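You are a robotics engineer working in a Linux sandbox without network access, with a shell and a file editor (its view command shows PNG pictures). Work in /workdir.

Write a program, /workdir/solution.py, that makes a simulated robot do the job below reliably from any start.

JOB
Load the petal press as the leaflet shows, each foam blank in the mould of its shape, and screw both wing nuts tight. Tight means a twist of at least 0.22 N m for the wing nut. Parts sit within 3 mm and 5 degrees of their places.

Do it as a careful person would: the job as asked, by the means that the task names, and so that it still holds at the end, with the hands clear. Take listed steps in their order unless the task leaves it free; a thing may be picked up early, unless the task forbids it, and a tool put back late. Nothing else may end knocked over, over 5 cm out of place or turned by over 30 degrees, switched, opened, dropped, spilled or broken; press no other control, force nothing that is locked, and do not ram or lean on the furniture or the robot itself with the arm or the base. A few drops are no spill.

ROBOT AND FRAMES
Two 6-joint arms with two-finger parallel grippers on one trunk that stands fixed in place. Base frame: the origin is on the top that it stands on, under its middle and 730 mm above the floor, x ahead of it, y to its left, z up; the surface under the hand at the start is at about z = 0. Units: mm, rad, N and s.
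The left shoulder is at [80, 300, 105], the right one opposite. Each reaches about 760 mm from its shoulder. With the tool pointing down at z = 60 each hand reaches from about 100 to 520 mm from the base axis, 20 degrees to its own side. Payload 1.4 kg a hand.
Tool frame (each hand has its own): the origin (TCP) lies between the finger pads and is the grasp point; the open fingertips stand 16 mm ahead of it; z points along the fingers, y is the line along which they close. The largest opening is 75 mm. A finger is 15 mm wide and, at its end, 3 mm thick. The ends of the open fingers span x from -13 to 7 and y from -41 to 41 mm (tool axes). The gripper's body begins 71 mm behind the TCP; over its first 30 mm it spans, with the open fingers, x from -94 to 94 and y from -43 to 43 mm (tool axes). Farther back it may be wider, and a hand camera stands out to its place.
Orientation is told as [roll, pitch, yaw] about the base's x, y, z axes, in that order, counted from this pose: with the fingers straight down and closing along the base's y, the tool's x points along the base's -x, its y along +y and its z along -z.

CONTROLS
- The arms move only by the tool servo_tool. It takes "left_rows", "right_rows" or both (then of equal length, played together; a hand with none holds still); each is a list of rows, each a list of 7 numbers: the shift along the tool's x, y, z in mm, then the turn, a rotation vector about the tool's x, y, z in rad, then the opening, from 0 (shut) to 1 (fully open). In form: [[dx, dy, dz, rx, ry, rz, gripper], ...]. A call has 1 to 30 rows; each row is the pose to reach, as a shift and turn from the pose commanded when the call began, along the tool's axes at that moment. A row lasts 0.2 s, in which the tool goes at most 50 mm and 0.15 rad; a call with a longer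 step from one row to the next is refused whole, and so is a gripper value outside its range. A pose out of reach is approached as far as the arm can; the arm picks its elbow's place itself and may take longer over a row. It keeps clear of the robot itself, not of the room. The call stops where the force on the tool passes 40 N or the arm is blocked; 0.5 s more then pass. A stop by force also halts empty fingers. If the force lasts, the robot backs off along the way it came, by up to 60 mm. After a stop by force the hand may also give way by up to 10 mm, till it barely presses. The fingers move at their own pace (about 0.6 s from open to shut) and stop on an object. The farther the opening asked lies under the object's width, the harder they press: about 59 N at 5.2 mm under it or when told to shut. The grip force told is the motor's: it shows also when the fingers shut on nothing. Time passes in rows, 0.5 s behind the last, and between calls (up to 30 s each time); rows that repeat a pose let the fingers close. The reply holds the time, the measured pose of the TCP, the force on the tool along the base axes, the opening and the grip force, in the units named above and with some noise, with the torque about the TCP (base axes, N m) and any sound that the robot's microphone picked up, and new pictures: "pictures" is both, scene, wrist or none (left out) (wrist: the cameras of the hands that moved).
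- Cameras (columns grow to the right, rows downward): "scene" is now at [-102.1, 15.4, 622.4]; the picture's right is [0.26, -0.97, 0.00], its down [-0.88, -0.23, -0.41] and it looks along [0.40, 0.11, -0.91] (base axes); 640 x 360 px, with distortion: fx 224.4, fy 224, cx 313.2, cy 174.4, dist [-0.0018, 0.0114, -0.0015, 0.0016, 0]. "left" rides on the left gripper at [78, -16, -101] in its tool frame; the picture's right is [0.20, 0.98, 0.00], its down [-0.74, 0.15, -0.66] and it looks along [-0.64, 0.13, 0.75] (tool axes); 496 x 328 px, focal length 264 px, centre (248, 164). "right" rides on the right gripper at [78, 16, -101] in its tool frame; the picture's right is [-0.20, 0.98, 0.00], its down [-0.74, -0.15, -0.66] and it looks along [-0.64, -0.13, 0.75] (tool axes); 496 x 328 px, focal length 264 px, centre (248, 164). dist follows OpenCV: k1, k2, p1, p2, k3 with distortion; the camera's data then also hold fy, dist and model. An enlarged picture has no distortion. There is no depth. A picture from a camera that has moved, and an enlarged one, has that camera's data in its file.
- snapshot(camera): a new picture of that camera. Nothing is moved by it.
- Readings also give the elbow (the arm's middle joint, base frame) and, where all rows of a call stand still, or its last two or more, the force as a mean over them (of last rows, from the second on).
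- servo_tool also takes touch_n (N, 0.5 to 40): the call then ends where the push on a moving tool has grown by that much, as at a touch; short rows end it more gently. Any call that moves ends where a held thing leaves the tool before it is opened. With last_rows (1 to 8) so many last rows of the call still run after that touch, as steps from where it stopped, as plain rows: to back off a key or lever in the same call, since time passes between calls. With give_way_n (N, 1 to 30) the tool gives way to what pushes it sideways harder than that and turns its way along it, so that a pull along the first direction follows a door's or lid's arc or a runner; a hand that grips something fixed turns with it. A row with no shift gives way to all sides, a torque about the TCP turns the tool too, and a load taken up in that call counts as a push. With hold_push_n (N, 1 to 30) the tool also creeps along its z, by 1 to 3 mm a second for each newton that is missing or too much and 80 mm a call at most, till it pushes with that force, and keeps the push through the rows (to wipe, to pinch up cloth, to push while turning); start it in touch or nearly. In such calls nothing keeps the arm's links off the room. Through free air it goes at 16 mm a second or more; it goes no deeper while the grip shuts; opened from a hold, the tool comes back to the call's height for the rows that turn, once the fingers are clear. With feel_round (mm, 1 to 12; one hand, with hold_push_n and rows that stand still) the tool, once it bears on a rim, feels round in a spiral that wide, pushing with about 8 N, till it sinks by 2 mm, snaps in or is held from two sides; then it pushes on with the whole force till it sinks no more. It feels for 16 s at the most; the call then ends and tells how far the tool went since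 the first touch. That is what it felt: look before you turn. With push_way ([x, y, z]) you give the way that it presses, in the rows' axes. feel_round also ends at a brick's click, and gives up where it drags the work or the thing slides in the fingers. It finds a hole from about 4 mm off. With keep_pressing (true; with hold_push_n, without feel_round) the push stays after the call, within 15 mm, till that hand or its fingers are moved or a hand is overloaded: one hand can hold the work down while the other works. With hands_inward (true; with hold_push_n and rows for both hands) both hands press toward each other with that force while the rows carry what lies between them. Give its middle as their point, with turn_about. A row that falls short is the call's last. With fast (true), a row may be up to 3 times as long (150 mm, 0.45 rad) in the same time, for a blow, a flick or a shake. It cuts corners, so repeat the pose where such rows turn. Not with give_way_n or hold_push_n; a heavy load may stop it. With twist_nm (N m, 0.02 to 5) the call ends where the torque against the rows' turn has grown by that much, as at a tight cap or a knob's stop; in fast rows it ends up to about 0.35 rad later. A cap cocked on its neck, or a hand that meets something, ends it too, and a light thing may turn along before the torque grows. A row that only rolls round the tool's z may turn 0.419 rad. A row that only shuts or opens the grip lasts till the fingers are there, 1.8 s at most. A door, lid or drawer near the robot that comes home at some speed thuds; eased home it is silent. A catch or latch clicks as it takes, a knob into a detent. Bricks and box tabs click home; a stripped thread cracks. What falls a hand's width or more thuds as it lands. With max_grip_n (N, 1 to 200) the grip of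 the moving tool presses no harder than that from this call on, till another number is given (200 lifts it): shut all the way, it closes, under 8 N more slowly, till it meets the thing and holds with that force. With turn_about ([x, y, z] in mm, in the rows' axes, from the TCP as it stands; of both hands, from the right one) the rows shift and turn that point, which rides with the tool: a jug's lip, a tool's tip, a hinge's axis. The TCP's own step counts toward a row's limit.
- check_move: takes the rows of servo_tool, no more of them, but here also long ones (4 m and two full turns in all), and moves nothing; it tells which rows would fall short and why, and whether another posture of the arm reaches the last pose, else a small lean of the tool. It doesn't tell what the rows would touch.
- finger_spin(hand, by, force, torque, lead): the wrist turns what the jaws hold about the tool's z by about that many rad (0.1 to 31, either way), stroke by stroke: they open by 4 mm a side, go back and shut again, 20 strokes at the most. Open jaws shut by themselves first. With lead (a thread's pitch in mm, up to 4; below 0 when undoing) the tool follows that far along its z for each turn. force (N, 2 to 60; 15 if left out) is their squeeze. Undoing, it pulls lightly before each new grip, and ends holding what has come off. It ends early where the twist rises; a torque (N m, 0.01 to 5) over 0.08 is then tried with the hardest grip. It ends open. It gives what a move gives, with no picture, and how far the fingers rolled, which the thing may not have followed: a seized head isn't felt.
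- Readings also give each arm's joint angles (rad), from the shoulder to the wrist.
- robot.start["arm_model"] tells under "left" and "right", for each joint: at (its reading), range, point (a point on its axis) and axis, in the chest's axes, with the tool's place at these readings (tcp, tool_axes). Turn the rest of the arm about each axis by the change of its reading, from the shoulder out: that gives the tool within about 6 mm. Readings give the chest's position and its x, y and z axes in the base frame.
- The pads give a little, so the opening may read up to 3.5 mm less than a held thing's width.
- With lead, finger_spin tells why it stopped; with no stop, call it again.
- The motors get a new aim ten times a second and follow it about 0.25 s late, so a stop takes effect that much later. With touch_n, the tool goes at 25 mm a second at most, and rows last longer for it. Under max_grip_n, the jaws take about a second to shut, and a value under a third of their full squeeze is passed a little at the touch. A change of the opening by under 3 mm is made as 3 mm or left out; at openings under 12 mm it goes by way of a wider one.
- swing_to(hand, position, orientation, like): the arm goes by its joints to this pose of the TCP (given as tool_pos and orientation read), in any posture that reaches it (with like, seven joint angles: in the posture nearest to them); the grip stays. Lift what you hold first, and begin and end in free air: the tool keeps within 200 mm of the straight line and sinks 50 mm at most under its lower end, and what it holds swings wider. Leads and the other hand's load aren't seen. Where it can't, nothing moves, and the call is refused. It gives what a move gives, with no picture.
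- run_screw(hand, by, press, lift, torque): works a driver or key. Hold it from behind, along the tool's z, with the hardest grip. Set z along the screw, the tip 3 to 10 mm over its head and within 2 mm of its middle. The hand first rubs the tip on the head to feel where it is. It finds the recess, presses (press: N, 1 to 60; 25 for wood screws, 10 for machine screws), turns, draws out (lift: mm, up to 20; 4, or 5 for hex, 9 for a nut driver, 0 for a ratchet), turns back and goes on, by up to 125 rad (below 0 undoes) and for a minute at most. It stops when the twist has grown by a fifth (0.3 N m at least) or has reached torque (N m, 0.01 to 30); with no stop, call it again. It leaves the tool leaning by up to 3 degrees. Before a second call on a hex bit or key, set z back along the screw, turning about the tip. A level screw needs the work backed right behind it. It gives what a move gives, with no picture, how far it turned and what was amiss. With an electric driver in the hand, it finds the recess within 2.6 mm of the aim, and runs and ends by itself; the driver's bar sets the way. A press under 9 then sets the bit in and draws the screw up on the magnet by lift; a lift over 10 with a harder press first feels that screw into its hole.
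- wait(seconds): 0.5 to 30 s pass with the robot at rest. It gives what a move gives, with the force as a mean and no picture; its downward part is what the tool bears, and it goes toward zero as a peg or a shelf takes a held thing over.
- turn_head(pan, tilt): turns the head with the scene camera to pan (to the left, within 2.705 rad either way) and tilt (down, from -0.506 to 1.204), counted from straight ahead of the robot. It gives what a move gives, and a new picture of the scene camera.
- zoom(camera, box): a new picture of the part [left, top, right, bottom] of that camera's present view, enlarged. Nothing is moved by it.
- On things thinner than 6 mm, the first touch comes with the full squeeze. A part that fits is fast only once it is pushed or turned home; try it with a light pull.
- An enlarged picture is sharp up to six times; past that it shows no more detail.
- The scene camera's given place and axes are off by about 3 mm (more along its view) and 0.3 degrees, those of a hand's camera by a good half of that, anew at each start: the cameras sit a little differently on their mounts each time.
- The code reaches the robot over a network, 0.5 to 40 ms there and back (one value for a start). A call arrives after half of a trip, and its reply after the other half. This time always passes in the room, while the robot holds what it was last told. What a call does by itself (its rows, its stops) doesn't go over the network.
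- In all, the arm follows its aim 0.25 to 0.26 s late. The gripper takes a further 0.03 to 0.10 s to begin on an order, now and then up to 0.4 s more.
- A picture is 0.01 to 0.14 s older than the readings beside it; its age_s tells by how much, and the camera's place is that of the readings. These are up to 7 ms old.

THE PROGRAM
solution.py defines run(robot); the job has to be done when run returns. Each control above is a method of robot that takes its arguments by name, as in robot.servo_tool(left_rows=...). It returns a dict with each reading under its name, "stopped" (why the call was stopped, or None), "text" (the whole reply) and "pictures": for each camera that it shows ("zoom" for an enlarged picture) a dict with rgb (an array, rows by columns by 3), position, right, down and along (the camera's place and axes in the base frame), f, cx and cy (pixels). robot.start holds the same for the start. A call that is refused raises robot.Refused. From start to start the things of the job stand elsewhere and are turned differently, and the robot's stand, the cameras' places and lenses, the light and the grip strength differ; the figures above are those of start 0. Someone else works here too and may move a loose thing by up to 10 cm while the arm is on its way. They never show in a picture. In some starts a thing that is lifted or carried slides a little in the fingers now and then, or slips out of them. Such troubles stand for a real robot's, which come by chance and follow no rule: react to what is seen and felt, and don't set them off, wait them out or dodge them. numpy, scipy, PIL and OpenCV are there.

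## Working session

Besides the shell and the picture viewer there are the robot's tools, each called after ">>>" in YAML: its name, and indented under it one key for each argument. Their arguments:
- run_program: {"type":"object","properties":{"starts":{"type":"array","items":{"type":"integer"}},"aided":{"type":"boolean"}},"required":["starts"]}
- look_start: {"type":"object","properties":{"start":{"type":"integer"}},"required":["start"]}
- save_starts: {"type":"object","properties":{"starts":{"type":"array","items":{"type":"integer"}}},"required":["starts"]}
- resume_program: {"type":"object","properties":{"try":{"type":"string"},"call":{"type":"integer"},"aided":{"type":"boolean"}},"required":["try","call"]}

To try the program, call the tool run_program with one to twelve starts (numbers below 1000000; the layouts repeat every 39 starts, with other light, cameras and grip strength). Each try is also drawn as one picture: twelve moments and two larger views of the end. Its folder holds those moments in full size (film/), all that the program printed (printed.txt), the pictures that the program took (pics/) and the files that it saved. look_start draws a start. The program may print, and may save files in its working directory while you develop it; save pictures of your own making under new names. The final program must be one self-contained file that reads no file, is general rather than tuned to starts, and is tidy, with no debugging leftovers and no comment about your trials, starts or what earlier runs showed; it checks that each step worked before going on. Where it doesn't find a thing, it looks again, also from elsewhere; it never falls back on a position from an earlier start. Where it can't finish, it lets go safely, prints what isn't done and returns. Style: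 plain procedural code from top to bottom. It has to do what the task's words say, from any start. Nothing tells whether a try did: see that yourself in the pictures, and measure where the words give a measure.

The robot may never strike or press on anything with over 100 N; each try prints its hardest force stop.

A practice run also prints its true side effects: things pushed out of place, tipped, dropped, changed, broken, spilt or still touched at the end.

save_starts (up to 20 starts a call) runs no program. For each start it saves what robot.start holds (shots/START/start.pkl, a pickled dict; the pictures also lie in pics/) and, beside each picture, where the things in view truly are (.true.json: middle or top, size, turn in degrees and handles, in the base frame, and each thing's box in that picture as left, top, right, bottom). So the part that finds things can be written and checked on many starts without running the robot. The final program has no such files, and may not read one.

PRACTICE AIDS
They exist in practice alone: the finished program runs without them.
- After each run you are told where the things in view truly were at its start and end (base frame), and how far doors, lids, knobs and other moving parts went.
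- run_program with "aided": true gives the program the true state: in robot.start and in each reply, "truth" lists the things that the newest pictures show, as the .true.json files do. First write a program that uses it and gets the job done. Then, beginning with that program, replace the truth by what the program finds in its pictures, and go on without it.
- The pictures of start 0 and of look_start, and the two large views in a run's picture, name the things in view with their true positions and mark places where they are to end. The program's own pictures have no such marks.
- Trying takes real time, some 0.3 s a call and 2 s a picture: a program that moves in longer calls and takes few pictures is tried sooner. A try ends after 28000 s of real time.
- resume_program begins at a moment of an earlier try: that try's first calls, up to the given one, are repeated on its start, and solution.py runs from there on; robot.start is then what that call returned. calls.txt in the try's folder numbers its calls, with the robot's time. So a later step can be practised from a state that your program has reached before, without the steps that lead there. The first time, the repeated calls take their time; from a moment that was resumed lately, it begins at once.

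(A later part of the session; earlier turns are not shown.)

```bash
cd /workdir && cat src/8_job.py src/9_run.py
```

```text
# ---------------------------------------------------------------- loading the press

def in_press(name):
    """A thing's pose in the frame of the press's base."""
    return inv(thing_pose("base")) @ thing_pose(name)


def look_at_press(hand, name, *others):
    """Measures the held thing and the press together. A plate hides much from the hand, so the head looks too."""
    loosen(name, spread(0.3, 0.1, 0.3, 0.2, 0.5, 0.2))
    view, close = snapshot(hand), close_up(hand, name)
    if not observe(close or view, name) and not look_at_load(hand, name):
        raise Setback(f"the {name} doesn't show in the fingers")
    seen = [observe(view, each) for each in ("base", *others)]
    if False in seen and True not in seen:
        find_press(hand)
        raise Setback("the press isn't where it was")
    if kind_of(name) == "plate":
        close = zoom("scene", apply(thing_pose(name), SHAPES[name].points * (1.1, 1.5, -3)))
        observe(close, name, 0.65)
    observe(close, "base", 0.65)
    show_rel(name, "base")  #D


def find_press(hand):
    """Looks for the press round where it was, with this hand's camera and then with the head's."""
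    loosen("base", spread(30, 30, 0, 0, 0, 5))
    if observe(snapshot(hand), "base"):
        return True
    loosen("base", spread(40, 40, 0, 0, 0, 5))
    for each in HANDS:
        park(each)
    return observe(zoom("scene", apply(thing_pose("base"), SHAPES["base"].points * (2, 3, 1))), "base")


def hold_over(hand, name, target, seat, drop, reach):
    """Brings a held thing to where sinking by drop will bring it to its seat on the target.
    reach is how far from the thing's middle its fit matters."""
    tolerance = spread(0.5, 0.5, 2 if drop else 1.2, 1.5, 1.5, min(0.5 / reach / DEG, 8))
    for _ in range(4):
        point = held_pose(name)[:3, 3]
        goal = pose((0, 0, drop) - sinking_drift(hand, point, drop)) @ thing_pose(target) @ seat @ inv(held_pose(name))
        align(hand, goal, point, tolerance)
        look_at_press(hand, name, *{target} - {"base"})
        off = between(thing_pose(target) @ seat, thing_pose(name))
        off[:3] += (thing_pose(target) @ seat)[:3, :3].T @ sinking_drift(hand, point, off[2] if drop else 0)
        print("   off", fmt(off))  #D
        if norm(off[:2]) + reach * abs(off[5]) < 0.85 and off[2] > -1.2:
            break


def bring_to_press(hand, name, seat):
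    """Carries a thing to a little above the studs, beside its seat where it would hide them."""
    top = shift(z=STUD_TOP - seat[2, 3]) @ seat
    aside = np.array([0, -3 * MOUNT[hand][1, 3], 0]) * (kind_of(name) == "plate")
    approach(hand, shift(z=4) @ thing_pose("base") @ top @ inv(held_pose(name)), 18, aside, -1.3 * aside)
    look_at_press(hand, name)
    return top


def slide_on(hand, name, seat):
    """Threads a held thing on the studs and lowers it to its seat, given in the base's frame."""
    top, plate = bring_to_press(hand, name, seat), kind_of(name) == "plate"
    for attempt in range(5):
        straight(hand, shift(z=10) @ thing_pose("base") @ top @ inv(held_pose(name)), 20, hold=0)
        straight(hand, shift(z=5) @ thing_pose("base") @ top @ inv(held_pose(name)))
        hold_over(hand, name, "base", top, 5, STUD_X if plate else 1)
        sink(hand, in_press(name)[2, 3] - STUD_TOP + (10 if plate else 8))
        loosen(name, spread(1, 0.2, 1, 0.5, 3, 0.3))
        loosen("base", spread(0.3, 0.3, 0, 0, 0, 0.2))
        look_at_press(hand, name)
        show_rel(name, "base")  #D
        if apply(in_press(name), np.array([(-STUD_X, 0, 0), (STUD_X, 0, 0)]) * plate)[:, 2].max() < STUD_TOP - 3:
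            break
    else:
        raise Setback(f"the {name} won't go on the studs")
    goal = thing_pose("base") @ seat @ inv(held_pose(name))
    if in_press(name)[2, 3] > seat[2, 3] + 12:
        straight(hand, shift(z=6) @ goal, 10, learn=False)
    straight(hand, shift(z=-1.5) @ goal, 4, learn=False)
    show_rel(name, "base")  #D
    release(hand, name, "base")
    loosen("base", spread(2, 2, 0, 0, 0, 1))


def lay_in(hand, name, mould, seat):
    """Lets a held blank down into the mould's hollow, with the fingertips kept out of it."""
    bring_to_press(hand, name, seat)
    over = turn(z=np.pi * (np.cos(heading(inv(in_press(mould)) @ seat)) < 0)) @ shift(z=PLATE_H)
    approach(hand, thing_pose(mould) @ over @ inv(held_pose(name)), 30)
    look_at_press(hand, name, mould)
    tips = apply(inv(held_pose(name)), [(-5, 0, FINGERTIP), (6, 0, FINGERTIP)])[:, 2].min()
    over = over @ shift(z=1.8 - min(tips, 0))
    straight(hand, shift(z=2) @ thing_pose(mould) @ over @ inv(held_pose(name)), 8)
    hold_over(hand, name, mould, over, 0, 0.6 * BLANKS[name][0])
    show_rel(name, mould)  #D
    release(hand, name, "base")
    for opening in (0.8 * grip_width(name), open_width(name)):  # tucks in an edge that has stayed on the rim
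        set_grip(hand, opening, 3)
    if S.arms[hand].opening < open_width(name) - 4:  # the fingers are caught in the hollow
        set_grip(hand, grip_width(name) - 4, 3)
        rise(hand, 8, 4)
        set_grip(hand, open_width(name), 3)


def covers_last(view, name):
    """Whether a plate's own colour shows where that of the part before it in the stack would show without it."""
    points = apply(inv(eye_pose(view)) @ thing_pose(name), list(product(range(-24, 25, 2), range(-9, 10), [4])))
    shown = in_picture(view, project(view, points))
    for body, T in blockers_for(view, name):
        shown &= ~hidden(body, inv(T)[:3, 3], apply(inv(T), points), 0)
    plain = cv2.erode(blurred(view, 0.5), np.ones((5, 5)))  # without the white veins of the covers
    shades = tones(sample(plain, project(view, points)))[shown] - table_map([view]).grey
    own, last = (np.array(COLOURS[colour_of(each)][0][:2]) for each in (name, STACK[STACK.index(name) - 1]))
    shares = (shades[:, :2] - last) @ (own - last) / norm(own - last) ** 2
    print("   colour", name, shown.mean(), np.median(np.r_[shares, 0]))  #D
    return shown.mean() > 0.3 and np.median(shares) > 0.5


def shows_at(hand, name, seat, leeway):
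    """Whether a thing shows on the studs at its seat, give or take a leeway in height; a nut may stand at any turn.
    If not, the thing is forgotten."""
    nut = kind_of(name) == "nut"
    sigma = spread(0.7, 0.7, leeway, 1, 1, 10 if nut else 0.5)
    set_thing(name, seat, sigma, "base")
    view = close_up(hand, name) or snapshot(hand)
    press_seen = observe(view, "base")
    if nut:
        press, blockers = inv(eye_pose(view)) @ thing_pose("base"), blockers_for(view, name)
        prior = np.diag(sigma ** 2 + (1, 1, 1, 0, 0, 0))
        seat = max((seat @ turn(z=yaw * DEG) for yaw in range(0, 180, 30)),
                   key=lambda T: fit(view, SHAPES[name], press @ T, prior, blockers).merit)
        set_thing(name, seat, sigma, "base")
    seen, found = observe(view, name), in_press(name)
    show_rel(name, "base")  #D
    height = np.clip(found[2, 3], NUT_SEAT, THREAD_TOP) if nut else seat[2, 3]
    seat = shift(*seat[:2, 3], height) @ turn(z=heading(found))
    if seen and norm((found - seat)[:3, 3]) < 3.5 and (kind_of(name) != "plate" or covers_last(view, name)):
        set_thing(name, seat, spread(0.6, 0.6, 0.5, 0.1, 0.1, 3 if nut else 0.5), "base")
        return True
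    del S.things[name]
    if press_seen is False:
        find_press(hand)
    return False


def tones_round(view, name, mould, margin):
    """The tones that show on the mould's top along a ring that far outside the blank's place."""
    a, b, power = BLANKS[name]
    ring = np.c_[oval(a + margin, b + margin, power, 80), np.full(80, PLATE_H)]
    points = apply(inv(eye_pose(view)) @ thing_pose(mould), ring)
    shown = in_picture(view, project(view, points))
    for body, T in blockers_for(view, mould):
        shown &= ~hidden(body, inv(T)[:3, 3], apply(inv(T), points), 1.5)
    return tones(sample(blurred(view, 0.5), project(view, points)))[shown, :2]


def shows_in(hand, name, mould):
    """Whether a blank's colour shows in the mould's hollow and not on its rim. If not, the blank is forgotten."""
    S.things.pop(name, None)
    view = snapshot(hand)
    if observe(view, "base") is False:
        find_press(hand)
    elif observe(view, mould):
        inner, rim_tones, outer = (tones_round(view, name, mould, margin) for margin in (-9, 3, 7))
        if min(len(inner), len(rim_tones), len(outer)) > 55:
            contrast = np.median(inner, axis=0) - np.median(outer, axis=0)
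            share = (rim_tones - np.median(outer, axis=0)) @ contrast / norm(contrast) ** 2
            print("   overhang", len(share), contrast, np.sort(share)[::-1][:8])  #D
            debug_fit(view, name, SHAPES[mould], inv(eye_pose(view)) @ thing_pose(mould), NO_FIT, 0)  #D
            if norm(contrast) > 0.4 and (share > 0.5).sum() < 5:
                set_thing(name, in_press(mould) @ shift(z=PLATE_H - HOLLOW), spread(0.6, 0.6, 0.5, 0.1, 0.1, 1), "base")
    return name in S.things


def is_in_place(hand, name, seat, mould=None):
    """Looks whether a thing is in its place in the press: from where the hand is, and then from elsewhere."""
    def shows():
        return shows_in(hand, name, mould) if mould else shows_at(hand, name, seat, 3)

    if shows():
        return True
    for q in viewpoints(hand, (thing_pose("base") @ seat)[:3, 3], 210)[::-5][:2]:
        travel(hand, q, hold=3)
        if shows():
            return True
    return False


def load(name, seat, mould):
    """Fetches a thing, puts it in the press and looks whether it is there."""
    base, kind, here = thing_pose("base"), kind_of(name), thing_pose(name)
    if S.things[name].holder not in HANDS and norm((in_press(name) - seat)[:3, 3] * (1, 1, 0.5)) < 8:
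        if is_in_place(nearer_hand(here), name, seat, mould):
            return
        if mould:  # a blank that has missed the hollow lies on the mould's top
            set_thing(name, shift(*here[:2, 3], (base @ seat)[2, 3]) @ turn(z=heading(here)), spread(3, 3, 1, 1, 1, 5))
        else:
            set_thing(name, here, spread(3, 3, 3, 3, 3, 5))
    seats = [base @ seat @ turn(z=yaw * DEG) for yaw in range(0, 180, 15 if kind == "nut" else 180)]
    over_studs = STUD_TOP + 8 - seat[2, 3]
    hand, place = fetch(name, seats, (6, 30) if mould else (6 * (kind == "washer"), over_studs / 2, over_studs))
    seat = inv(base) @ place
    with suppress(Slip):  # it may have fallen into place
        lay_in(hand, name, mould, seat) if mould else slide_on(hand, name, seat)
    rise(hand, 30 if mould else max(STUD_TOP + 10 - seat[2, 3], 30))
    if not is_in_place(hand, name, seat, mould):
        raise Setback(f"the {name} isn't in its place")


# ---------------------------------------------------------------- screwing a nut down

FORK_GAP, FORK_LIFT = 24, 22  # the fingers stand on both sides of the hub and push the wings


def fork_frame(fork):
    """The tool's axes at the nut's middle, leaning outward, before the roll."""
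    centre = apply(thing_pose(fork.nut), (0, 0, 12))
    return pose(centre, (0, 0, np.arctan2(*(centre - ARM_FOOT[fork.hand])[1::-1]))) @ turn(y=-fork.lean) @ DOWN


def fork_pose(fork, roll, lift=0):
    return shift(z=lift) @ fork_frame(fork) @ turn(z=roll) @ turn(y=-fork.dip) @ shift(4, 0, 8 - FINGERTIP)


def fork_roll(fork, across):
    """The roll at which the fingers stand apart along this direction."""
    x, y = np.linalg.solve(fork_frame(fork)[:2, :2], across[:2])
    return np.arctan2(-x, y)


def plan_fork(name):
    """The hand that can best turn a nut, how it leans, how it dips its camera, and its first and last roll."""
    best, fork = np.inf, None
    for hand, lean, dip, span, middle in product(HANDS, range(-10, 31, 5), (0, 8, 16), (208, 196), (0, -4, 4, -8, 8)):
        cost = abs(lean) / 5 + dip / 8 + (208 - span) / 4
        option = SimpleNamespace(nut=name, hand=hand, lean=lean * DEG, dip=dip * DEG,
                                 first=(middle - span / 2) * DEG, last=(middle + span / 2) * DEG)
        rolls = np.linspace(option.first, option.last, 9)
        if cost < best:
            poses = [fork_pose(option, roll, lift) for lift in (FORK_LIFT, -7) for roll in rolls]
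            cost += strain(hand, poses, FORK_GAP, [])
        if cost < best:
            best, fork = cost, option
    print("   fork", round(best, 1), fork and (fork.hand, np.array([fork.lean, fork.dip, fork.first, fork.last]) / DEG))  #D
    if fork is None:
        raise Setback(f"the {name} is out of reach")
    return fork


def press_home(fork):
    """Turns on in small steps and measures the twist. True once that is well above what counts as tight;
    the readings hold friction and noise, so the fewer of them there are, the higher they have to be."""
    hand, twists = fork.hand, []
    for roll in np.arange(fork_roll(fork, tool_pose(hand)[:3, 1]), fork.last, 1.5 * DEG):
        if not drive(hand, [joints_for(hand, fork_pose(fork, roll))], hold=3, learn=False):
            return False
        print(f"   twist {roll / DEG:.0f} {forces(hand)}")  #D
        twists.append(S.reply[hand + "_wrist_torque"][2])
        if any(np.mean(twists[-count:]) > 2.3 * TIGHT + 0.3 / count for count in range(1, len(twists) + 1)):
            return True
    return False


def screw(name):
    """Runs a nut down in half turns, lifting the fork over its wings to go back, and makes it tight."""
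    fork = plan_fork(name)
    hand = fork.hand

    def sweep(start, end, lift, step, **options):
        rolls = np.linspace(start, end, 2 + int(abs(end - start) / step))
        return drive(hand, [joints_for(hand, fork_pose(fork, roll, lift)) for roll in rolls], 1, **options)

    def roll_at_wings():
        earliest = fork.first - 30 * DEG
        return max((fork_roll(fork, thing_pose(name)[:3, 0]) - earliest) % np.pi + earliest, fork.first)

    S.arms[hand].grip = FORK_GAP / FULL_OPENING
    travel(hand, joints_for(hand, fork_pose(fork, roll_at_wings(), FORK_LIFT)))
    seat = in_press(name)
    for _ in range(24):
        if not shows_at(hand, name, seat, 0.6):
            if not is_in_place(hand, name, seat):
                raise Setback(f"the {name} doesn't show on its stud")
            travel(hand, joints_for(hand, fork_pose(fork, roll_at_wings(), FORK_LIFT)))
        start, low = roll_at_wings(), in_press(name)[2, 3] < NUT_SEAT + 3
        print(f"   stroke start {start / DEG:.0f} z {in_press(name)[2, 3]:.1f}")  #D
        sweep(fork_roll(fork, tool_pose(hand)[:3, 1]), start, FORK_LIFT, 0.135)
        straight(hand, fork_pose(fork, start), 8, learn=False)
        set_grip(hand, 0 if low else FORK_GAP - 3.5)  # a loose fork would ride over the wings of a stiff nut
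        free = sweep(start, fork.last, 0, 0.06 if low else 0.1, twist_nm=TIGHT)
        tight = not free and low and press_home(fork)
        end = fork_roll(fork, tool_pose(hand)[:3, 1])
        set_grip(hand, FORK_GAP)
        sweep(end, end - 15 * DEG, 0, 0.12)
        straight(hand, fork_pose(fork, end - 15 * DEG, FORK_LIFT), 12, learn=False)
        loosen("base", spread(0.5, 0.5, 0, 0, 0, 0.4) * (6 if low else 1))
        print(f"   stroke end {end / DEG:.0f} free {free} tight {tight}")  #D
        if tight:
            return
        seat = shift(z=-PITCH / 2 * free) @ in_press(name)
    raise Setback(f"the {name} doesn't get tight")


# ---------------------------------------------------------------- the job

def begin(robot):
    """Finds the kit and learns the errors of both arms."""
    S.robot, S.reply = robot, robot.start
    start_arms()
    start_filter()
    S.lenses = {hand: as_view(hand, robot.start["pictures"][hand]) for hand in HANDS}
    S.lenses["scene"] = as_view("scene", take_reply(robot.turn_head(pan=0.15, tilt=1.05))["pictures"]["scene"])
    first = next(maps_from_everywhere())[0]
    note_leaflet(first)
    for name in SHAPES:
        recognise(first, "scene", name)
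    note_ground(first)
    for hand in HANDS:
        persist(calibrate, "base", hand)
    if apply(inv(thing_pose("base")), ARM_FOOT[nearer_hand(thing_pose("base"))])[0] > 0:  # the far stud comes first
        turn_anchor("base", turn(z=np.pi))
    find(*(name for name in SHAPES if name not in S.things))


def steps():
    """The leaflet's steps: each thing with its seat in the base's frame and, for a blank, its mould."""
    level = BASE_H
    for colour, blank in LAYERS:
        yield colour + " mould", shift(z=level), None
        yield blank, shift(z=level + PLATE_H), colour + " mould"
        yield colour + " cover", shift(z=level + PLATE_H), None
        level += 2 * PLATE_H
    yield "bar", shift(z=level), None
    for kind, height in (("washer", level + BAR_H), ("nut", THREAD_TOP)):
        yield kind + " 1", shift(STUD_X, 0, height), None
        yield kind + " 2", shift(-STUD_X, 0, height), None


def do_step(name, seat, mould):
    if S.things[name].holder != "base":
        load(name, seat, mould)
    if kind_of(name) == "nut":
        screw(name)


def persist(step, name, *details):
    """Does a step with a thing, beginning it again after each setback; every other time with empty hands."""
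    for tries_left in range(9, -1, -1):
        try:
            for hand in HANDS * (tries_left % 2):
                set_aside(hand)
            if name not in S.things and not find(name):
                raise Setback(f"the {name} isn't to be found")
            return step(name, *details)
        except (Setback, S.robot.Refused) as setback:
            if not tries_left:
                raise
            print("! setback:", setback)  #D
            print("Trying again:", setback)


def run(robot):
    undone = list(steps())
    try:
        begin(robot)
        while undone:
            checkpoint(undone[0][0].replace(" ", "_"))  #D
            print("STEP", undone[0][0])  #D
            persist(do_step, *undone[0])
            del undone[0]
    except (Setback, robot.Refused) as trouble:
        print("Giving up:", trouble)
    for hand in HANDS:
        try:
            set_aside(hand)
            park(hand)
        except (Setback, robot.Refused) as trouble:
            print(f"The {hand} hand may not be clear:", trouble)
    if undone:
        print("Not done (not in place, or not tight):", ", ".join(name for name, _, _ in undone))
    else:
        print("The press is loaded and both wing nuts are tight.")
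```

>>> run_program:
  starts: [20,59,60,61,62,63,64,65,66,67,68,69]
  aided: true

```text
start 20: the program ran to its end; ended at 428 s after 331 calls; force stops 0; side effects: none; picture: runs/061_start20/film.png
truly, at the start (base frame, mm): press base middle [365.0, 214.0, 59.0], turned -16.0 degrees; petal mould middle [298.0, 636.0, 12.0], turned 106.0 degrees; leaf blank middle [325.0, 385.0, 16.0], turned -90.0 degrees; mould cover middle [500.0, -114.0, 11.0], turned -40.0 degrees; petal mould middle [476.0, 535.0, 12.0], turned -35.0 degrees; lily blank middle [430.0, 385.0, 16.0], turned -90.0 degrees; mould cover middle [325.0, -157.0, 12.0], turned -90.0 degrees; petal mould middle [160.0, 613.0, 12.0], turned 70.0 degrees; tulip blank middle [220.0, 385.0, 16.0], turned -90.0 degrees; mould cover middle [202.0, -215.0, 12.0], turned -59.0 degrees; clamp bar middle [395.0, 18.0, 13.0], turned -6.0 degrees; washer middle [265.0, 35.0, 15.0], turned 90.0 degrees; washer middle [265.0, -27.0, 15.0], turned 90.0 degrees; wing nut middle [151.0, -37.0, 9.0], turned -108.0 degrees; wing nut middle [155.0, -93.0, 9.0], turned -3.0 degrees; leaflet middle [593.0, 195.0, 133.0], turned -90.0 degrees
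truly, at the end (base frame, mm): press base middle [365.0, 214.0, 59.0], turned -16.0 degrees; petal mould middle [366.0, 214.0, 20.0], turned -17.0 degrees; mould cover middle [500.0, -114.0, 11.0], turned -40.0 degrees; petal mould middle [365.0, 215.0, 32.0], turned -17.0 degrees; lily blank middle [366.0, 215.0, 36.0], turned 166.0 degrees; mould cover middle [325.0, -157.0, 12.0], turned -90.0 degrees; petal mould middle [365.0, 215.0, 44.0], turned -16.0 degrees; tulip blank middle [365.0, 215.0, 48.0], turned 158.0 degrees; mould cover middle [202.0, -215.0, 12.0], turned -59.0 degrees; clamp bar middle [395.0, 18.0, 13.0], turned -6.0 degrees; washer middle [265.0, 35.0, 15.0], turned 90.0 degrees; washer middle [265.0, -27.0, 15.0], turned 90.0 degrees; wing nut middle [151.0, -37.0, 9.0], turned -108.0 degrees; wing nut middle [155.0, -93.0, 9.0], turned -3.0 degrees
! setback: the fingers have missed the leaf
! setback: the fingers have missed the lily
The press is loaded and both wing nuts are tight.

start 59: the program ran to its end; ended at 379 s after 288 calls; force stops 0; side effects: none; picture: runs/061_start59/film.png
truly, at the start (base frame, mm): press base middle [365.0, 214.0, 59.0], turned -16.0 degrees; petal mould middle [298.0, 636.0, 12.0], turned 106.0 degrees; leaf blank middle [325.0, 385.0, 16.0], turned -90.0 degrees; mould cover middle [500.0, -114.0, 11.0], turned -40.0 degrees; petal mould middle [476.0, 535.0, 12.0], turned -35.0 degrees; lily blank middle [430.0, 385.0, 16.0], turned -90.0 degrees; mould cover middle [325.0, -157.0, 12.0], turned -90.0 degrees; petal mould middle [160.0, 613.0, 12.0], turned 70.0 degrees; tulip blank middle [220.0, 385.0, 16.0], turned -90.0 degrees; mould cover middle [202.0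, -215.0, 12.0], turned -59.0 degrees; clamp bar middle [395.0, 18.0, 13.0], turned -6.0 degrees; washer middle [265.0, 35.0, 15.0], turned 90.0 degrees; washer middle [265.0, -27.0, 15.0], turned 90.0 degrees; wing nut middle [151.0, -37.0, 9.0], turned -108.0 degrees; wing nut middle [155.0, -93.0, 9.0], turned -3.0 degrees; leaflet middle [593.0, 195.0, 133.0], turned -90.0 degrees
truly, at the end (base frame, mm): press base middle [365.0, 214.0, 59.0], turned -16.0 degrees; petal mould middle [366.0, 214.0, 20.0], turned -16.0 degrees; mould cover middle [500.0, -114.0, 11.0], turned -40.0 degrees; petal mould middle [365.0, 215.0, 32.0], turned -16.0 degrees; lily blank middle [365.0, 216.0, 36.0], turned 163.0 degrees; mould cover middle [325.0, -157.0, 12.0], turned -90.0 degrees; petal mould middle [365.0, 215.0, 44.0], turned -16.0 degrees; tulip blank middle [365.0, 215.0, 48.0], turned 160.0 degrees; mould cover middle [202.0, -215.0, 12.0], turned -59.0 degrees; clamp bar middle [395.0, 18.0, 13.0], turned -6.0 degrees; washer middle [265.0, 35.0, 15.0], turned 90.0 degrees; washer middle [265.0, -27.0, 15.0], turned 90.0 degrees; wing nut middle [151.0, -37.0, 9.0], turned -108.0 degrees; wing nut middle [155.0, -93.0, 9.0], turned -3.0 degrees
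The press is loaded and both wing nuts are tight.

start 60: the program ran to its end; ended at 512 s after 391 calls; force stops 0; side effects: none; picture: runs/061_start60/film.png
truly, at the start (base frame, mm): press base middle [417.0, 199.0, 59.0], turned -158.0 degrees; petal mould middle [359.0, 605.0, 12.0], turned 93.0 degrees; leaf blank middle [358.0, 406.0, 16.0], turned -93.0 degrees; mould cover middle [530.0, -116.0, 12.0], turned -128.0 degrees; petal mould middle [518.0, 609.0, 12.0], turned -137.0 degrees; lily blank middle [463.0, 400.0, 16.0], turned -93.0 degrees; mould cover middle [383.0, -150.0, 12.0], turned -81.0 degrees; petal mould middle [208.0, 574.0, 12.0], turned 33.0 degrees; mould cover middle [278.0, -193.0, 12.0], turned 96.0 degrees; clamp bar middle [440.0, 5.0, 13.0], turned 0.0 degrees; washer middle [315.0, 35.0, 15.0], turned 90.0 degrees; washer middle [315.0, -27.0, 15.0], turned 90.0 degrees; wing nut middle [110.0, 19.0, 9.0], turned 49.0 degrees; wing nut middle [264.0, -16.0, 15.0], turned -6.0 degrees; parts board middle [375.0, -95.0, 7.0], turned -90.0 degrees; parts board middle [364.0, 506.0, 7.0], turned -93.0 degrees
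truly, at the end (base frame, mm): press base middle [417.0, 199.0, 59.0], turned -158.0 degrees; petal mould middle [416.0, 199.0, 20.0], turned 22.0 degrees; mould cover middle [530.0, -116.0, 12.0], turned -128.0 degrees; petal mould middle [417.0, 198.0, 32.0], turned -158.0 degrees; lily blank middle [416.0, 197.0, 36.0], turned -160.0 degrees; mould cover middle [383.0, -150.0, 12.0], turned -81.0 degrees; petal mould middle [417.0, 200.0, 44.0], turned 22.0 degrees; tulip blank middle [417.0, 199.0, 48.0], turned -158.0 degrees; mould cover middle [278.0, -193.0, 12.0], turned 96.0 degrees; clamp bar middle [440.0, 5.0, 13.0], turned 0.0 degrees; washer middle [315.0, 35.0, 15.0], turned 90.0 degrees; washer middle [315.0, -27.0, 15.0], turned 90.0 degrees; wing nut middle [110.0, 19.0, 9.0], turned 49.0 degrees; wing nut middle [264.0, -16.0, 15.0], turned -6.0 degrees
! setback: the fingers have missed the leaf
! setback: the fingers have missed the lily
The press is loaded and both wing nuts are tight.

start 61: the program ran to its end; ended at 403 s after 292 calls; force stops 0; side effects: none; picture: runs/061_start61/film.png
truly, at the start (base frame, mm): press base middle [251.0, 220.0, 59.0], turned -163.0 degrees; petal mould middle [298.0, 662.0, 12.0], turned 90.0 degrees; leaf blank middle [291.0, 406.0, 16.0], turned -93.0 degrees; mould cover middle [463.0, -37.0, 12.0], turned -164.0 degrees; petal mould middle [433.0, 580.0, 12.0], turned -98.0 degrees; lily blank middle [396.0, 401.0, 16.0], turned -93.0 degrees; mould cover middle [416.0, -183.0, 12.0], turned -136.0 degrees; petal mould middle [162.0, 602.0, 12.0], turned 132.0 degrees; mould cover middle [231.0, -146.0, 12.0], turned -176.0 degrees; clamp bar middle [390.0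, 55.0, 13.0], turned 0.0 degrees; washer middle [265.0, 85.0, 15.0], turned 90.0 degrees; washer middle [265.0, 23.0, 15.0], turned 90.0 degrees; wing nut middle [153.0, 103.0, 9.0], turned 91.0 degrees; wing nut middle [92.0, 45.0, 9.0], turned -145.0 degrees; leaflet middle [593.0, 245.0, 133.0], turned -90.0 degrees; parts board middle [296.0, 506.0, 7.0], turned -93.0 degrees
truly, at the end (base frame, mm): press base middle [251.0, 220.0, 59.0], turned -163.0 degrees; petal mould middle [250.0, 220.0, 20.0], turned 17.0 degrees; mould cover middle [463.0, -37.0, 12.0], turned -164.0 degrees; petal mould middle [250.0, 219.0, 32.0], turned -163.0 degrees; lily blank middle [251.0, 219.0, 36.0], turned -163.0 degrees; mould cover middle [416.0, -183.0, 12.0], turned -136.0 degrees; petal mould middle [250.0, 221.0, 44.0], turned 17.0 degrees; tulip blank middle [250.0, 220.0, 48.0], turned -163.0 degrees; mould cover middle [231.0, -146.0, 12.0], turned -176.0 degrees; clamp bar middle [390.0, 55.0, 13.0], turned 0.0 degrees; washer middle [265.0, 85.0, 15.0], turned 90.0 degrees; washer middle [265.0, 23.0, 15.0], turned 90.0 degrees; wing nut middle [153.0, 103.0, 9.0], turned 91.0 degrees; wing nut middle [92.0, 45.0, 9.0], turned -145.0 degrees
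The press is loaded and both wing nuts are tight.

start 62: the program ran to its end; ended at 402 s after 315 calls; force stops 0; side effects: none; picture: runs/061_start62/film.png
truly, at the start (base frame, mm): press base middle [354.0, 108.0, 59.0], turned -156.0 degrees; petal mould middle [369.0, 460.0, 12.0], turned -92.0 degrees; leaf blank middle [363.0, 298.0, 16.0], turned -92.0 degrees; mould cover middle [536.0, -259.0, 12.0], turned 145.0 degrees; petal mould middle [460.0, 441.0, 12.0], turned 104.0 degrees; lily blank middle [468.0, 295.0, 16.0], turned -92.0 degrees; mould cover middle [380.0, -290.0, 12.0], turned 72.0 degrees; petal mould middle [185.0, 451.0, 11.0], turned -173.0 degrees; tulip blank middle [258.0, 302.0, 16.0], turned -92.0 degrees; mould cover middle [267.0, -297.0, 12.0], turned 79.0 degrees; clamp bar middle [440.0, -95.0, 13.0], turned 0.0 degrees; washer middle [315.0, -65.0, 15.0], turned 90.0 degrees; washer middle [315.0, -127.0, 15.0], turned 90.0 degrees; wing nut middle [275.0, -121.0, 15.0], turned -96.0 degrees; wing nut middle [77.0, -97.0, 9.0], turned 28.0 degrees; parts board middle [367.0, 398.0, 7.0], turned -92.0 degrees
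truly, at the end (base frame, mm): press base middle [354.0, 108.0, 59.0], turned -156.0 degrees; petal mould middle [355.0, 107.0, 20.0], turned -156.0 degrees; mould cover middle [536.0, -259.0, 12.0], turned 145.0 degrees; petal mould middle [353.0, 107.0, 32.0], turned -156.0 degrees; lily blank middle [354.0, 107.0, 36.0], turned 27.0 degrees; mould cover middle [380.0, -290.0, 12.0], turned 72.0 degrees; petal mould middle [353.0, 107.0, 44.0], turned -156.0 degrees; tulip blank middle [354.0, 106.0, 48.0], turned 24.0 degrees; mould cover middle [267.0, -297.0, 12.0], turned 79.0 degrees; clamp bar middle [440.0, -95.0, 13.0], turned 0.0 degrees; washer middle [315.0, -65.0, 15.0], turned 90.0 degrees; washer middle [315.0, -127.0, 15.0], turned 90.0 degrees; wing nut middle [275.0, -121.0, 15.0], turned -96.0 degrees; wing nut middle [77.0, -97.0, 9.0], turned 28.0 degrees
! setback: the fingers have missed the leaf
The press is loaded and both wing nuts are tight.

start 63: the program ran to its end; ended at 378 s after 302 calls; force stops 0; side effects: none; picture: runs/061_start63/film.png
truly, at the start (base frame, mm): press base middle [396.0, 200.0, 59.0], turned -141.0 degrees; petal mould middle [364.0, 550.0, 12.0], turned -93.0 degrees; leaf blank middle [355.0, 389.0, 16.0], turned -93.0 degrees; mould cover middle [503.0, -182.0, 12.0], turned 101.0 degrees; petal mould middle [505.0, 575.0, 12.0], turned 59.0 degrees; lily blank middle [460.0, 383.0, 16.0], turned -93.0 degrees; mould cover middle [341.0, -245.0, 12.0], turned 1.0 degrees; petal mould middle [180.0, 509.0, 11.0], turned -26.0 degrees; tulip blank middle [250.0, 395.0, 16.0], turned -93.0 degrees; mould cover middle [155.0, -164.0, 10.0], turned -45.0 degrees; clamp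 bar middle [424.0, -24.0, 13.0], turned 1.0 degrees; washer middle [299.0, 4.0, 15.0], turned 91.0 degrees; washer middle [299.0, -58.0, 15.0], turned 91.0 degrees; wing nut middle [160.0, 58.0, 9.0], turned 107.0 degrees; wing nut middle [229.0, -25.0, 15.0], turned 157.0 degrees; parts board middle [360.0, -125.0, 7.0], turned -89.0 degrees
truly, at the end (base frame, mm): press base middle [396.0, 200.0, 59.0], turned -141.0 degrees; petal mould middle [396.0, 199.0, 20.0], turned -141.0 degrees; mould cover middle [503.0, -182.0, 12.0], turned 101.0 degrees; petal mould middle [397.0, 200.0, 32.0], turned 39.0 degrees; lily blank middle [396.0, 199.0, 36.0], turned -138.0 degrees; mould cover middle [341.0, -245.0, 12.0], turned 1.0 degrees; petal mould middle [396.0, 199.0, 44.0], turned 39.0 degrees; tulip blank middle [397.0, 198.0, 48.0], turned -141.0 degrees; mould cover middle [155.0, -164.0, 10.0], turned -45.0 degrees; clamp bar middle [424.0, -24.0, 13.0], turned 1.0 degrees; washer middle [299.0, 4.0, 15.0], turned 91.0 degrees; washer middle [299.0, -58.0, 15.0], turned 91.0 degrees; wing nut middle [160.0, 58.0, 9.0], turned 107.0 degrees; wing nut middle [229.0, -25.0, 15.0], turned 157.0 degrees
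! setback: the fingers have missed the leaf
The press is loaded and both wing nuts are tight.

start 64: the program ran to its end; ended at 405 s after 323 calls; force stops 0; side effects: none; picture: runs/061_start64/film.png
truly, at the start (base frame, mm): press base middle [284.0, 230.0, 59.0], turned 10.0 degrees; petal mould middle [354.0, 580.0, 12.0], turned -87.0 degrees; leaf blank middle [364.0, 418.0, 16.0], turned -87.0 degrees; mould cover middle [526.0, -183.0, 12.0], turned -16.0 degrees; petal mould middle [482.0, 614.0, 12.0], turned -63.0 degrees; lily blank middle [468.0, 424.0, 16.0], turned -87.0 degrees; mould cover middle [429.0, -37.0, 12.0], turned -176.0 degrees; petal mould middle [88.0, 509.0, 6.0], turned -50.0 degrees; tulip blank middle [259.0, 412.0, 16.0], turned -87.0 degrees; mould cover middle [179.0, -136.0, 10.0], turned -58.0 degrees; clamp bar middle [440.0, 55.0, 13.0], turned 0.0 degrees; washer middle [315.0, 85.0, 15.0], turned 90.0 degrees; washer middle [315.0, 23.0, 15.0], turned 90.0 degrees; wing nut middle [204.0, -8.0, 9.0], turned -7.0 degrees; wing nut middle [145.0, 73.0, 9.0], turned -9.0 degrees; leaflet middle [643.0, 245.0, 133.0], turned -90.0 degrees
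truly, at the end (base frame, mm): press base middle [284.0, 230.0, 59.0], turned 10.0 degrees; petal mould middle [283.0, 230.0, 20.0], turned -170.0 degrees; mould cover middle [526.0, -183.0, 12.0], turned -16.0 degrees; petal mould middle [283.0, 230.0, 32.0], turned 10.0 degrees; lily blank middle [283.0, 229.0, 36.0], turned -171.0 degrees; mould cover middle [429.0, -37.0, 12.0], turned -176.0 degrees; petal mould middle [283.0, 229.0, 44.0], turned -170.0 degrees; tulip blank middle [284.0, 229.0, 48.0], turned -176.0 degrees; mould cover middle [179.0, -136.0, 10.0], turned -58.0 degrees; clamp bar middle [440.0, 55.0, 13.0], turned 0.0 degrees; washer middle [315.0, 85.0, 15.0], turned 90.0 degrees; washer middle [315.0, 23.0, 15.0], turned 90.0 degrees; wing nut middle [204.0, -8.0, 9.0], turned -7.0 degrees; wing nut middle [145.0, 73.0, 9.0], turned -9.0 degrees
The press is loaded and both wing nuts are tight.

start 65: the program ran to its end; ended at 470 s after 342 calls; force stops 0; side effects: none; picture: runs/061_start65/film.png
truly, at the start (base frame, mm): press base middle [335.0, 206.0, 59.0], turned -165.0 degrees; petal mould middle [301.0, 538.0, 12.0], turned 88.0 degrees; leaf blank middle [305.0, 390.0, 16.0], turned -91.0 degrees; mould cover middle [434.0, -209.0, 12.0], turned -118.0 degrees; petal mould middle [442.0, 541.0, 12.0], turned -87.0 degrees; lily blank middle [410.0, 387.0, 16.0], turned -91.0 degrees; mould cover middle [325.0, -157.0, 12.0], turned -90.0 degrees; petal mould middle [154.0, 577.0, 12.0], turned 140.0 degrees; mould cover middle [220.0, -157.0, 12.0], turned -90.0 degrees; clamp bar middle [390.0, 5.0, 13.0], turned 0.0 degrees; washer middle [265.0, 35.0, 15.0], turned 90.0 degrees; washer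 middle [265.0, -27.0, 15.0], turned 90.0 degrees; wing nut middle [55.0, -78.0, 9.0], turned -74.0 degrees; wing nut middle [190.0, 22.0, 15.0], turned 130.0 degrees; leaflet middle [593.0, 195.0, 133.0], turned -90.0 degrees; parts board middle [325.0, -95.0, 7.0], turned -90.0 degrees
truly, at the end (base frame, mm): press base middle [335.0, 206.0, 59.0], turned -165.0 degrees; petal mould middle [335.0, 205.0, 20.0], turned 15.0 degrees; mould cover middle [434.0, -209.0, 12.0], turned -118.0 degrees; petal mould middle [334.0, 205.0, 32.0], turned -165.0 degrees; lily blank middle [335.0, 205.0, 36.0], turned -166.0 degrees; mould cover middle [325.0, -157.0, 12.0], turned -90.0 degrees; petal mould middle [334.0, 206.0, 44.0], turned 15.0 degrees; tulip blank middle [334.0, 207.0, 48.0], turned -165.0 degrees; mould cover middle [220.0, -157.0, 12.0], turned -90.0 degrees; clamp bar middle [390.0, 5.0, 13.0], turned 0.0 degrees; washer middle [265.0, 35.0, 15.0], turned 90.0 degrees; washer middle [265.0, -27.0, 15.0], turned 90.0 degrees; wing nut middle [55.0, -78.0, 9.0], turned -74.0 degrees; wing nut middle [190.0, 22.0, 15.0], turned 130.0 degrees
! setback: the fingers have missed the leaf
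The press is loaded and both wing nuts are tight.

start 66: the program ran to its end; ended at 470 s after 372 calls; force stops 0; side effects: none; picture: runs/061_start66/film.png
truly, at the start (base frame, mm): press base middle [373.0, 201.0, 59.0], turned 165.0 degrees; petal mould middle [362.0, 528.0, 12.0], turned -93.0 degrees; leaf blank middle [353.0, 366.0, 16.0], turned -93.0 degrees; mould cover middle [483.0, -235.0, 12.0], turned -72.0 degrees; petal mould middle [512.0, 600.0, 12.0], turned 68.0 degrees; lily blank middle [457.0, 360.0, 16.0], turned -93.0 degrees; mould cover middle [351.0, -163.0, 12.0], turned 95.0 degrees; petal mould middle [225.0, 550.0, 12.0], turned 53.0 degrees; tulip blank middle [248.0, 372.0, 16.0], turned -93.0 degrees; mould cover middle [270.0, -157.0, 12.0], turned -90.0 degrees; clamp bar middle [440.0, 5.0, 13.0], turned 0.0 degrees; washer middle [315.0, 35.0, 15.0], turned 90.0 degrees; washer middle [315.0, -27.0, 15.0], turned 90.0 degrees; wing nut middle [211.0, 73.0, 7.0], turned 176.0 degrees; wing nut middle [119.0, -106.0, 9.0], turned -88.0 degrees; parts board middle [358.0, 466.0, 7.0], turned -93.0 degrees
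truly, at the end (base frame, mm): press base middle [373.0, 201.0, 59.0], turned 165.0 degrees; petal mould middle [373.0, 200.0, 20.0], turned 165.0 degrees; mould cover middle [483.0, -235.0, 12.0], turned -72.0 degrees; petal mould middle [373.0, 200.0, 32.0], turned -15.0 degrees; lily blank middle [374.0, 199.0, 36.0], turned 167.0 degrees; mould cover middle [351.0, -163.0, 12.0], turned 95.0 degrees; petal mould middle [374.0, 201.0, 44.0], turned -15.0 degrees; tulip blank middle [374.0, 202.0, 48.0], turned 165.0 degrees; mould cover middle [270.0, -157.0, 12.0], turned -90.0 degrees; clamp bar middle [440.0, 5.0, 13.0], turned 0.0 degrees; washer middle [315.0, 35.0, 15.0], turned 90.0 degrees; washer middle [315.0, -27.0, 15.0], turned 90.0 degrees; wing nut middle [211.0, 73.0, 7.0], turned 176.0 degrees; wing nut middle [119.0, -106.0, 9.0], turned -88.0 degrees
! setback: the fingers have missed the leaf
! setback: the fingers have missed the lily
The press is loaded and both wing nuts are tight.

start 67: the program ran to its end; ended at 442 s after 331 calls; force stops 0; side effects: none; picture: runs/061_start67/film.png
truly, at the start (base frame, mm): press base middle [270.0, 97.0, 59.0], turned 23.0 degrees; petal mould middle [356.0, 469.0, 12.0], turned -72.0 degrees; leaf blank middle [348.0, 300.0, 16.0], turned -95.0 degrees; mould cover middle [475.0, -308.0, 12.0], turned 37.0 degrees; petal mould middle [500.0, 519.0, 12.0], turned -73.0 degrees; lily blank middle [453.0, 290.0, 16.0], turned -95.0 degrees; mould cover middle [341.0, -256.0, 12.0], turned -93.0 degrees; petal mould middle [166.0, 485.0, 10.0], turned 162.0 degrees; tulip blank middle [244.0, 309.0, 16.0], turned -95.0 degrees; mould cover middle [210.0, -345.0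, 12.0], turned 112.0 degrees; clamp bar middle [406.0, -89.0, 13.0], turned 141.0 degrees; washer middle [292.0, -61.0, 15.0], turned 87.0 degrees; washer middle [289.0, -123.0, 15.0], turned 87.0 degrees; wing nut middle [219.0, -35.0, 15.0], turned -62.0 degrees; wing nut middle [230.0, -187.0, 15.0], turned -36.0 degrees; parts board middle [357.0, 399.0, 7.0], turned -95.0 degrees
truly, at the end (base frame, mm): press base middle [270.0, 97.0, 59.0], turned 23.0 degrees; petal mould middle [269.0, 97.0, 20.0], turned -157.0 degrees; mould cover middle [475.0, -308.0, 12.0], turned 37.0 degrees; petal mould middle [270.0, 96.0, 32.0], turned -157.0 degrees; mould cover middle [341.0, -256.0, 12.0], turned -93.0 degrees; petal mould middle [269.0, 97.0, 44.0], turned -157.0 degrees; tulip blank middle [268.0, 95.0, 48.0], turned -160.0 degrees; mould cover middle [210.0, -345.0, 12.0], turned 112.0 degrees; clamp bar middle [406.0, -89.0, 13.0], turned 141.0 degrees; washer middle [292.0, -61.0, 15.0], turned 87.0 degrees; washer middle [289.0, -123.0, 15.0], turned 87.0 degrees; wing nut middle [219.0, -35.0, 15.0], turned -62.0 degrees; wing nut middle [230.0, -187.0, 15.0], turned -36.0 degrees
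! setback: the blue mould isn't where it was
! setback: the fingers have missed the lily
The press is loaded and both wing nuts are tight.

start 68: the program ran to its end; ended at 421 s after 315 calls; force stops 0; side effects: none; picture: runs/061_start68/film.png
truly, at the start (base frame, mm): press base middle [283.0, 53.0, 59.0], turned -1.0 degrees; petal mould middle [356.0, 539.0, 12.0], turned -97.0 degrees; leaf blank middle [356.0, 308.0, 16.0], turned -87.0 degrees; mould cover middle [509.0, -337.0, 12.0], turned 146.0 degrees; petal mould middle [510.0, 468.0, 12.0], turned 0.0 degrees; lily blank middle [461.0, 312.0, 16.0], turned -87.0 degrees; mould cover middle [375.0, -257.0, 12.0], turned -90.0 degrees; petal mould middle [208.0, 459.0, 12.0], turned 55.0 degrees; tulip blank middle [251.0, 303.0, 16.0], turned -87.0 degrees; mould cover middle [270.0, -257.0, 12.0], turned -90.0 degrees; clamp bar middle [458.0, -39.0, 13.0], turned -73.0 degrees; washer middle [315.0, -65.0, 15.0], turned 90.0 degrees; washer middle [315.0, -127.0, 15.0], turned 90.0 degrees; wing nut middle [161.0, -296.0, 9.0], turned 59.0 degrees; wing nut middle [68.0, -101.0, 9.0], turned -154.0 degrees; parts board middle [375.0, -195.0, 7.0], turned -90.0 degrees
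truly, at the end (base frame, mm): press base middle [283.0, 53.0, 59.0], turned -1.0 degrees; petal mould middle [283.0, 53.0, 20.0], turned 179.0 degrees; mould cover middle [509.0, -337.0, 12.0], turned 146.0 degrees; petal mould middle [282.0, 54.0, 32.0], turned -1.0 degrees; mould cover middle [375.0, -257.0, 12.0], turned -90.0 degrees; petal mould middle [282.0, 53.0, 44.0], turned -1.0 degrees; tulip blank middle [282.0, 53.0, 48.0], turned 176.0 degrees; mould cover middle [270.0, -257.0, 12.0], turned -90.0 degrees; clamp bar middle [458.0, -39.0, 13.0], turned -73.0 degrees; washer middle [315.0, -65.0, 15.0], turned 90.0 degrees; washer middle [315.0, -127.0, 15.0], turned 90.0 degrees; wing nut middle [161.0, -296.0, 9.0], turned 59.0 degrees; wing nut middle [68.0, -101.0, 9.0], turned -154.0 degrees
! setback: the fingers have missed the leaf
The press is loaded and both wing nuts are tight.

start 69: the program ran to its end; ended at 482 s after 361 calls; force stops 0; side effects: none; picture: runs/061_start69/film.png
truly, at the start (base frame, mm): press base middle [399.0, 120.0, 59.0], turned 150.0 degrees; petal mould middle [363.0, 475.0, 12.0], turned -95.0 degrees; leaf blank middle [348.0, 314.0, 16.0], turned -95.0 degrees; mould cover middle [478.0, -300.0, 12.0], turned 93.0 degrees; petal mould middle [492.0, 475.0, 12.0], turned -127.0 degrees; lily blank middle [452.0, 304.0, 16.0], turned -95.0 degrees; mould cover middle [366.0, -237.0, 12.0], turned -92.0 degrees; petal mould middle [212.0, 518.0, 12.0], turned 105.0 degrees; tulip blank middle [243.0, 324.0, 16.0], turned -95.0 degrees; mould cover middle [235.0, -236.0, 12.0], turned 167.0 degrees; clamp bar middle [437.0, -77.0, 13.0], turned -2.0 degrees; washer middle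 [313.0, -42.0, 15.0], turned 88.0 degrees; washer middle [311.0, -104.0, 15.0], turned 88.0 degrees; wing nut middle [261.0, -32.0, 15.0], turned 97.0 degrees; wing nut middle [44.0, -82.0, 9.0], turned 155.0 degrees; parts board middle [357.0, 413.0, 7.0], turned -95.0 degrees
truly, at the end (base frame, mm): press base middle [399.0, 120.0, 59.0], turned 150.0 degrees; petal mould middle [398.0, 122.0, 20.0], turned 150.0 degrees; mould cover middle [478.0, -300.0, 12.0], turned 93.0 degrees; petal mould middle [398.0, 120.0, 32.0], turned 150.0 degrees; lily blank middle [397.0, 119.0, 36.0], turned 150.0 degrees; mould cover middle [366.0, -237.0, 12.0], turned -92.0 degrees; petal mould middle [399.0, 121.0, 44.0], turned -30.0 degrees; tulip blank middle [398.0, 120.0, 48.0], turned 150.0 degrees; mould cover middle [235.0, -236.0, 12.0], turned 167.0 degrees; clamp bar middle [437.0, -77.0, 13.0], turned -2.0 degrees; washer middle [313.0, -42.0, 15.0], turned 88.0 degrees; washer middle [311.0, -104.0, 15.0], turned 88.0 degrees; wing nut middle [261.0, -32.0, 15.0], turned 97.0 degrees; wing nut middle [44.0, -82.0, 9.0], turned 155.0 degrees
! setback: the fingers have missed the leaf
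The press is loaded and both wing nuts are tight.
```

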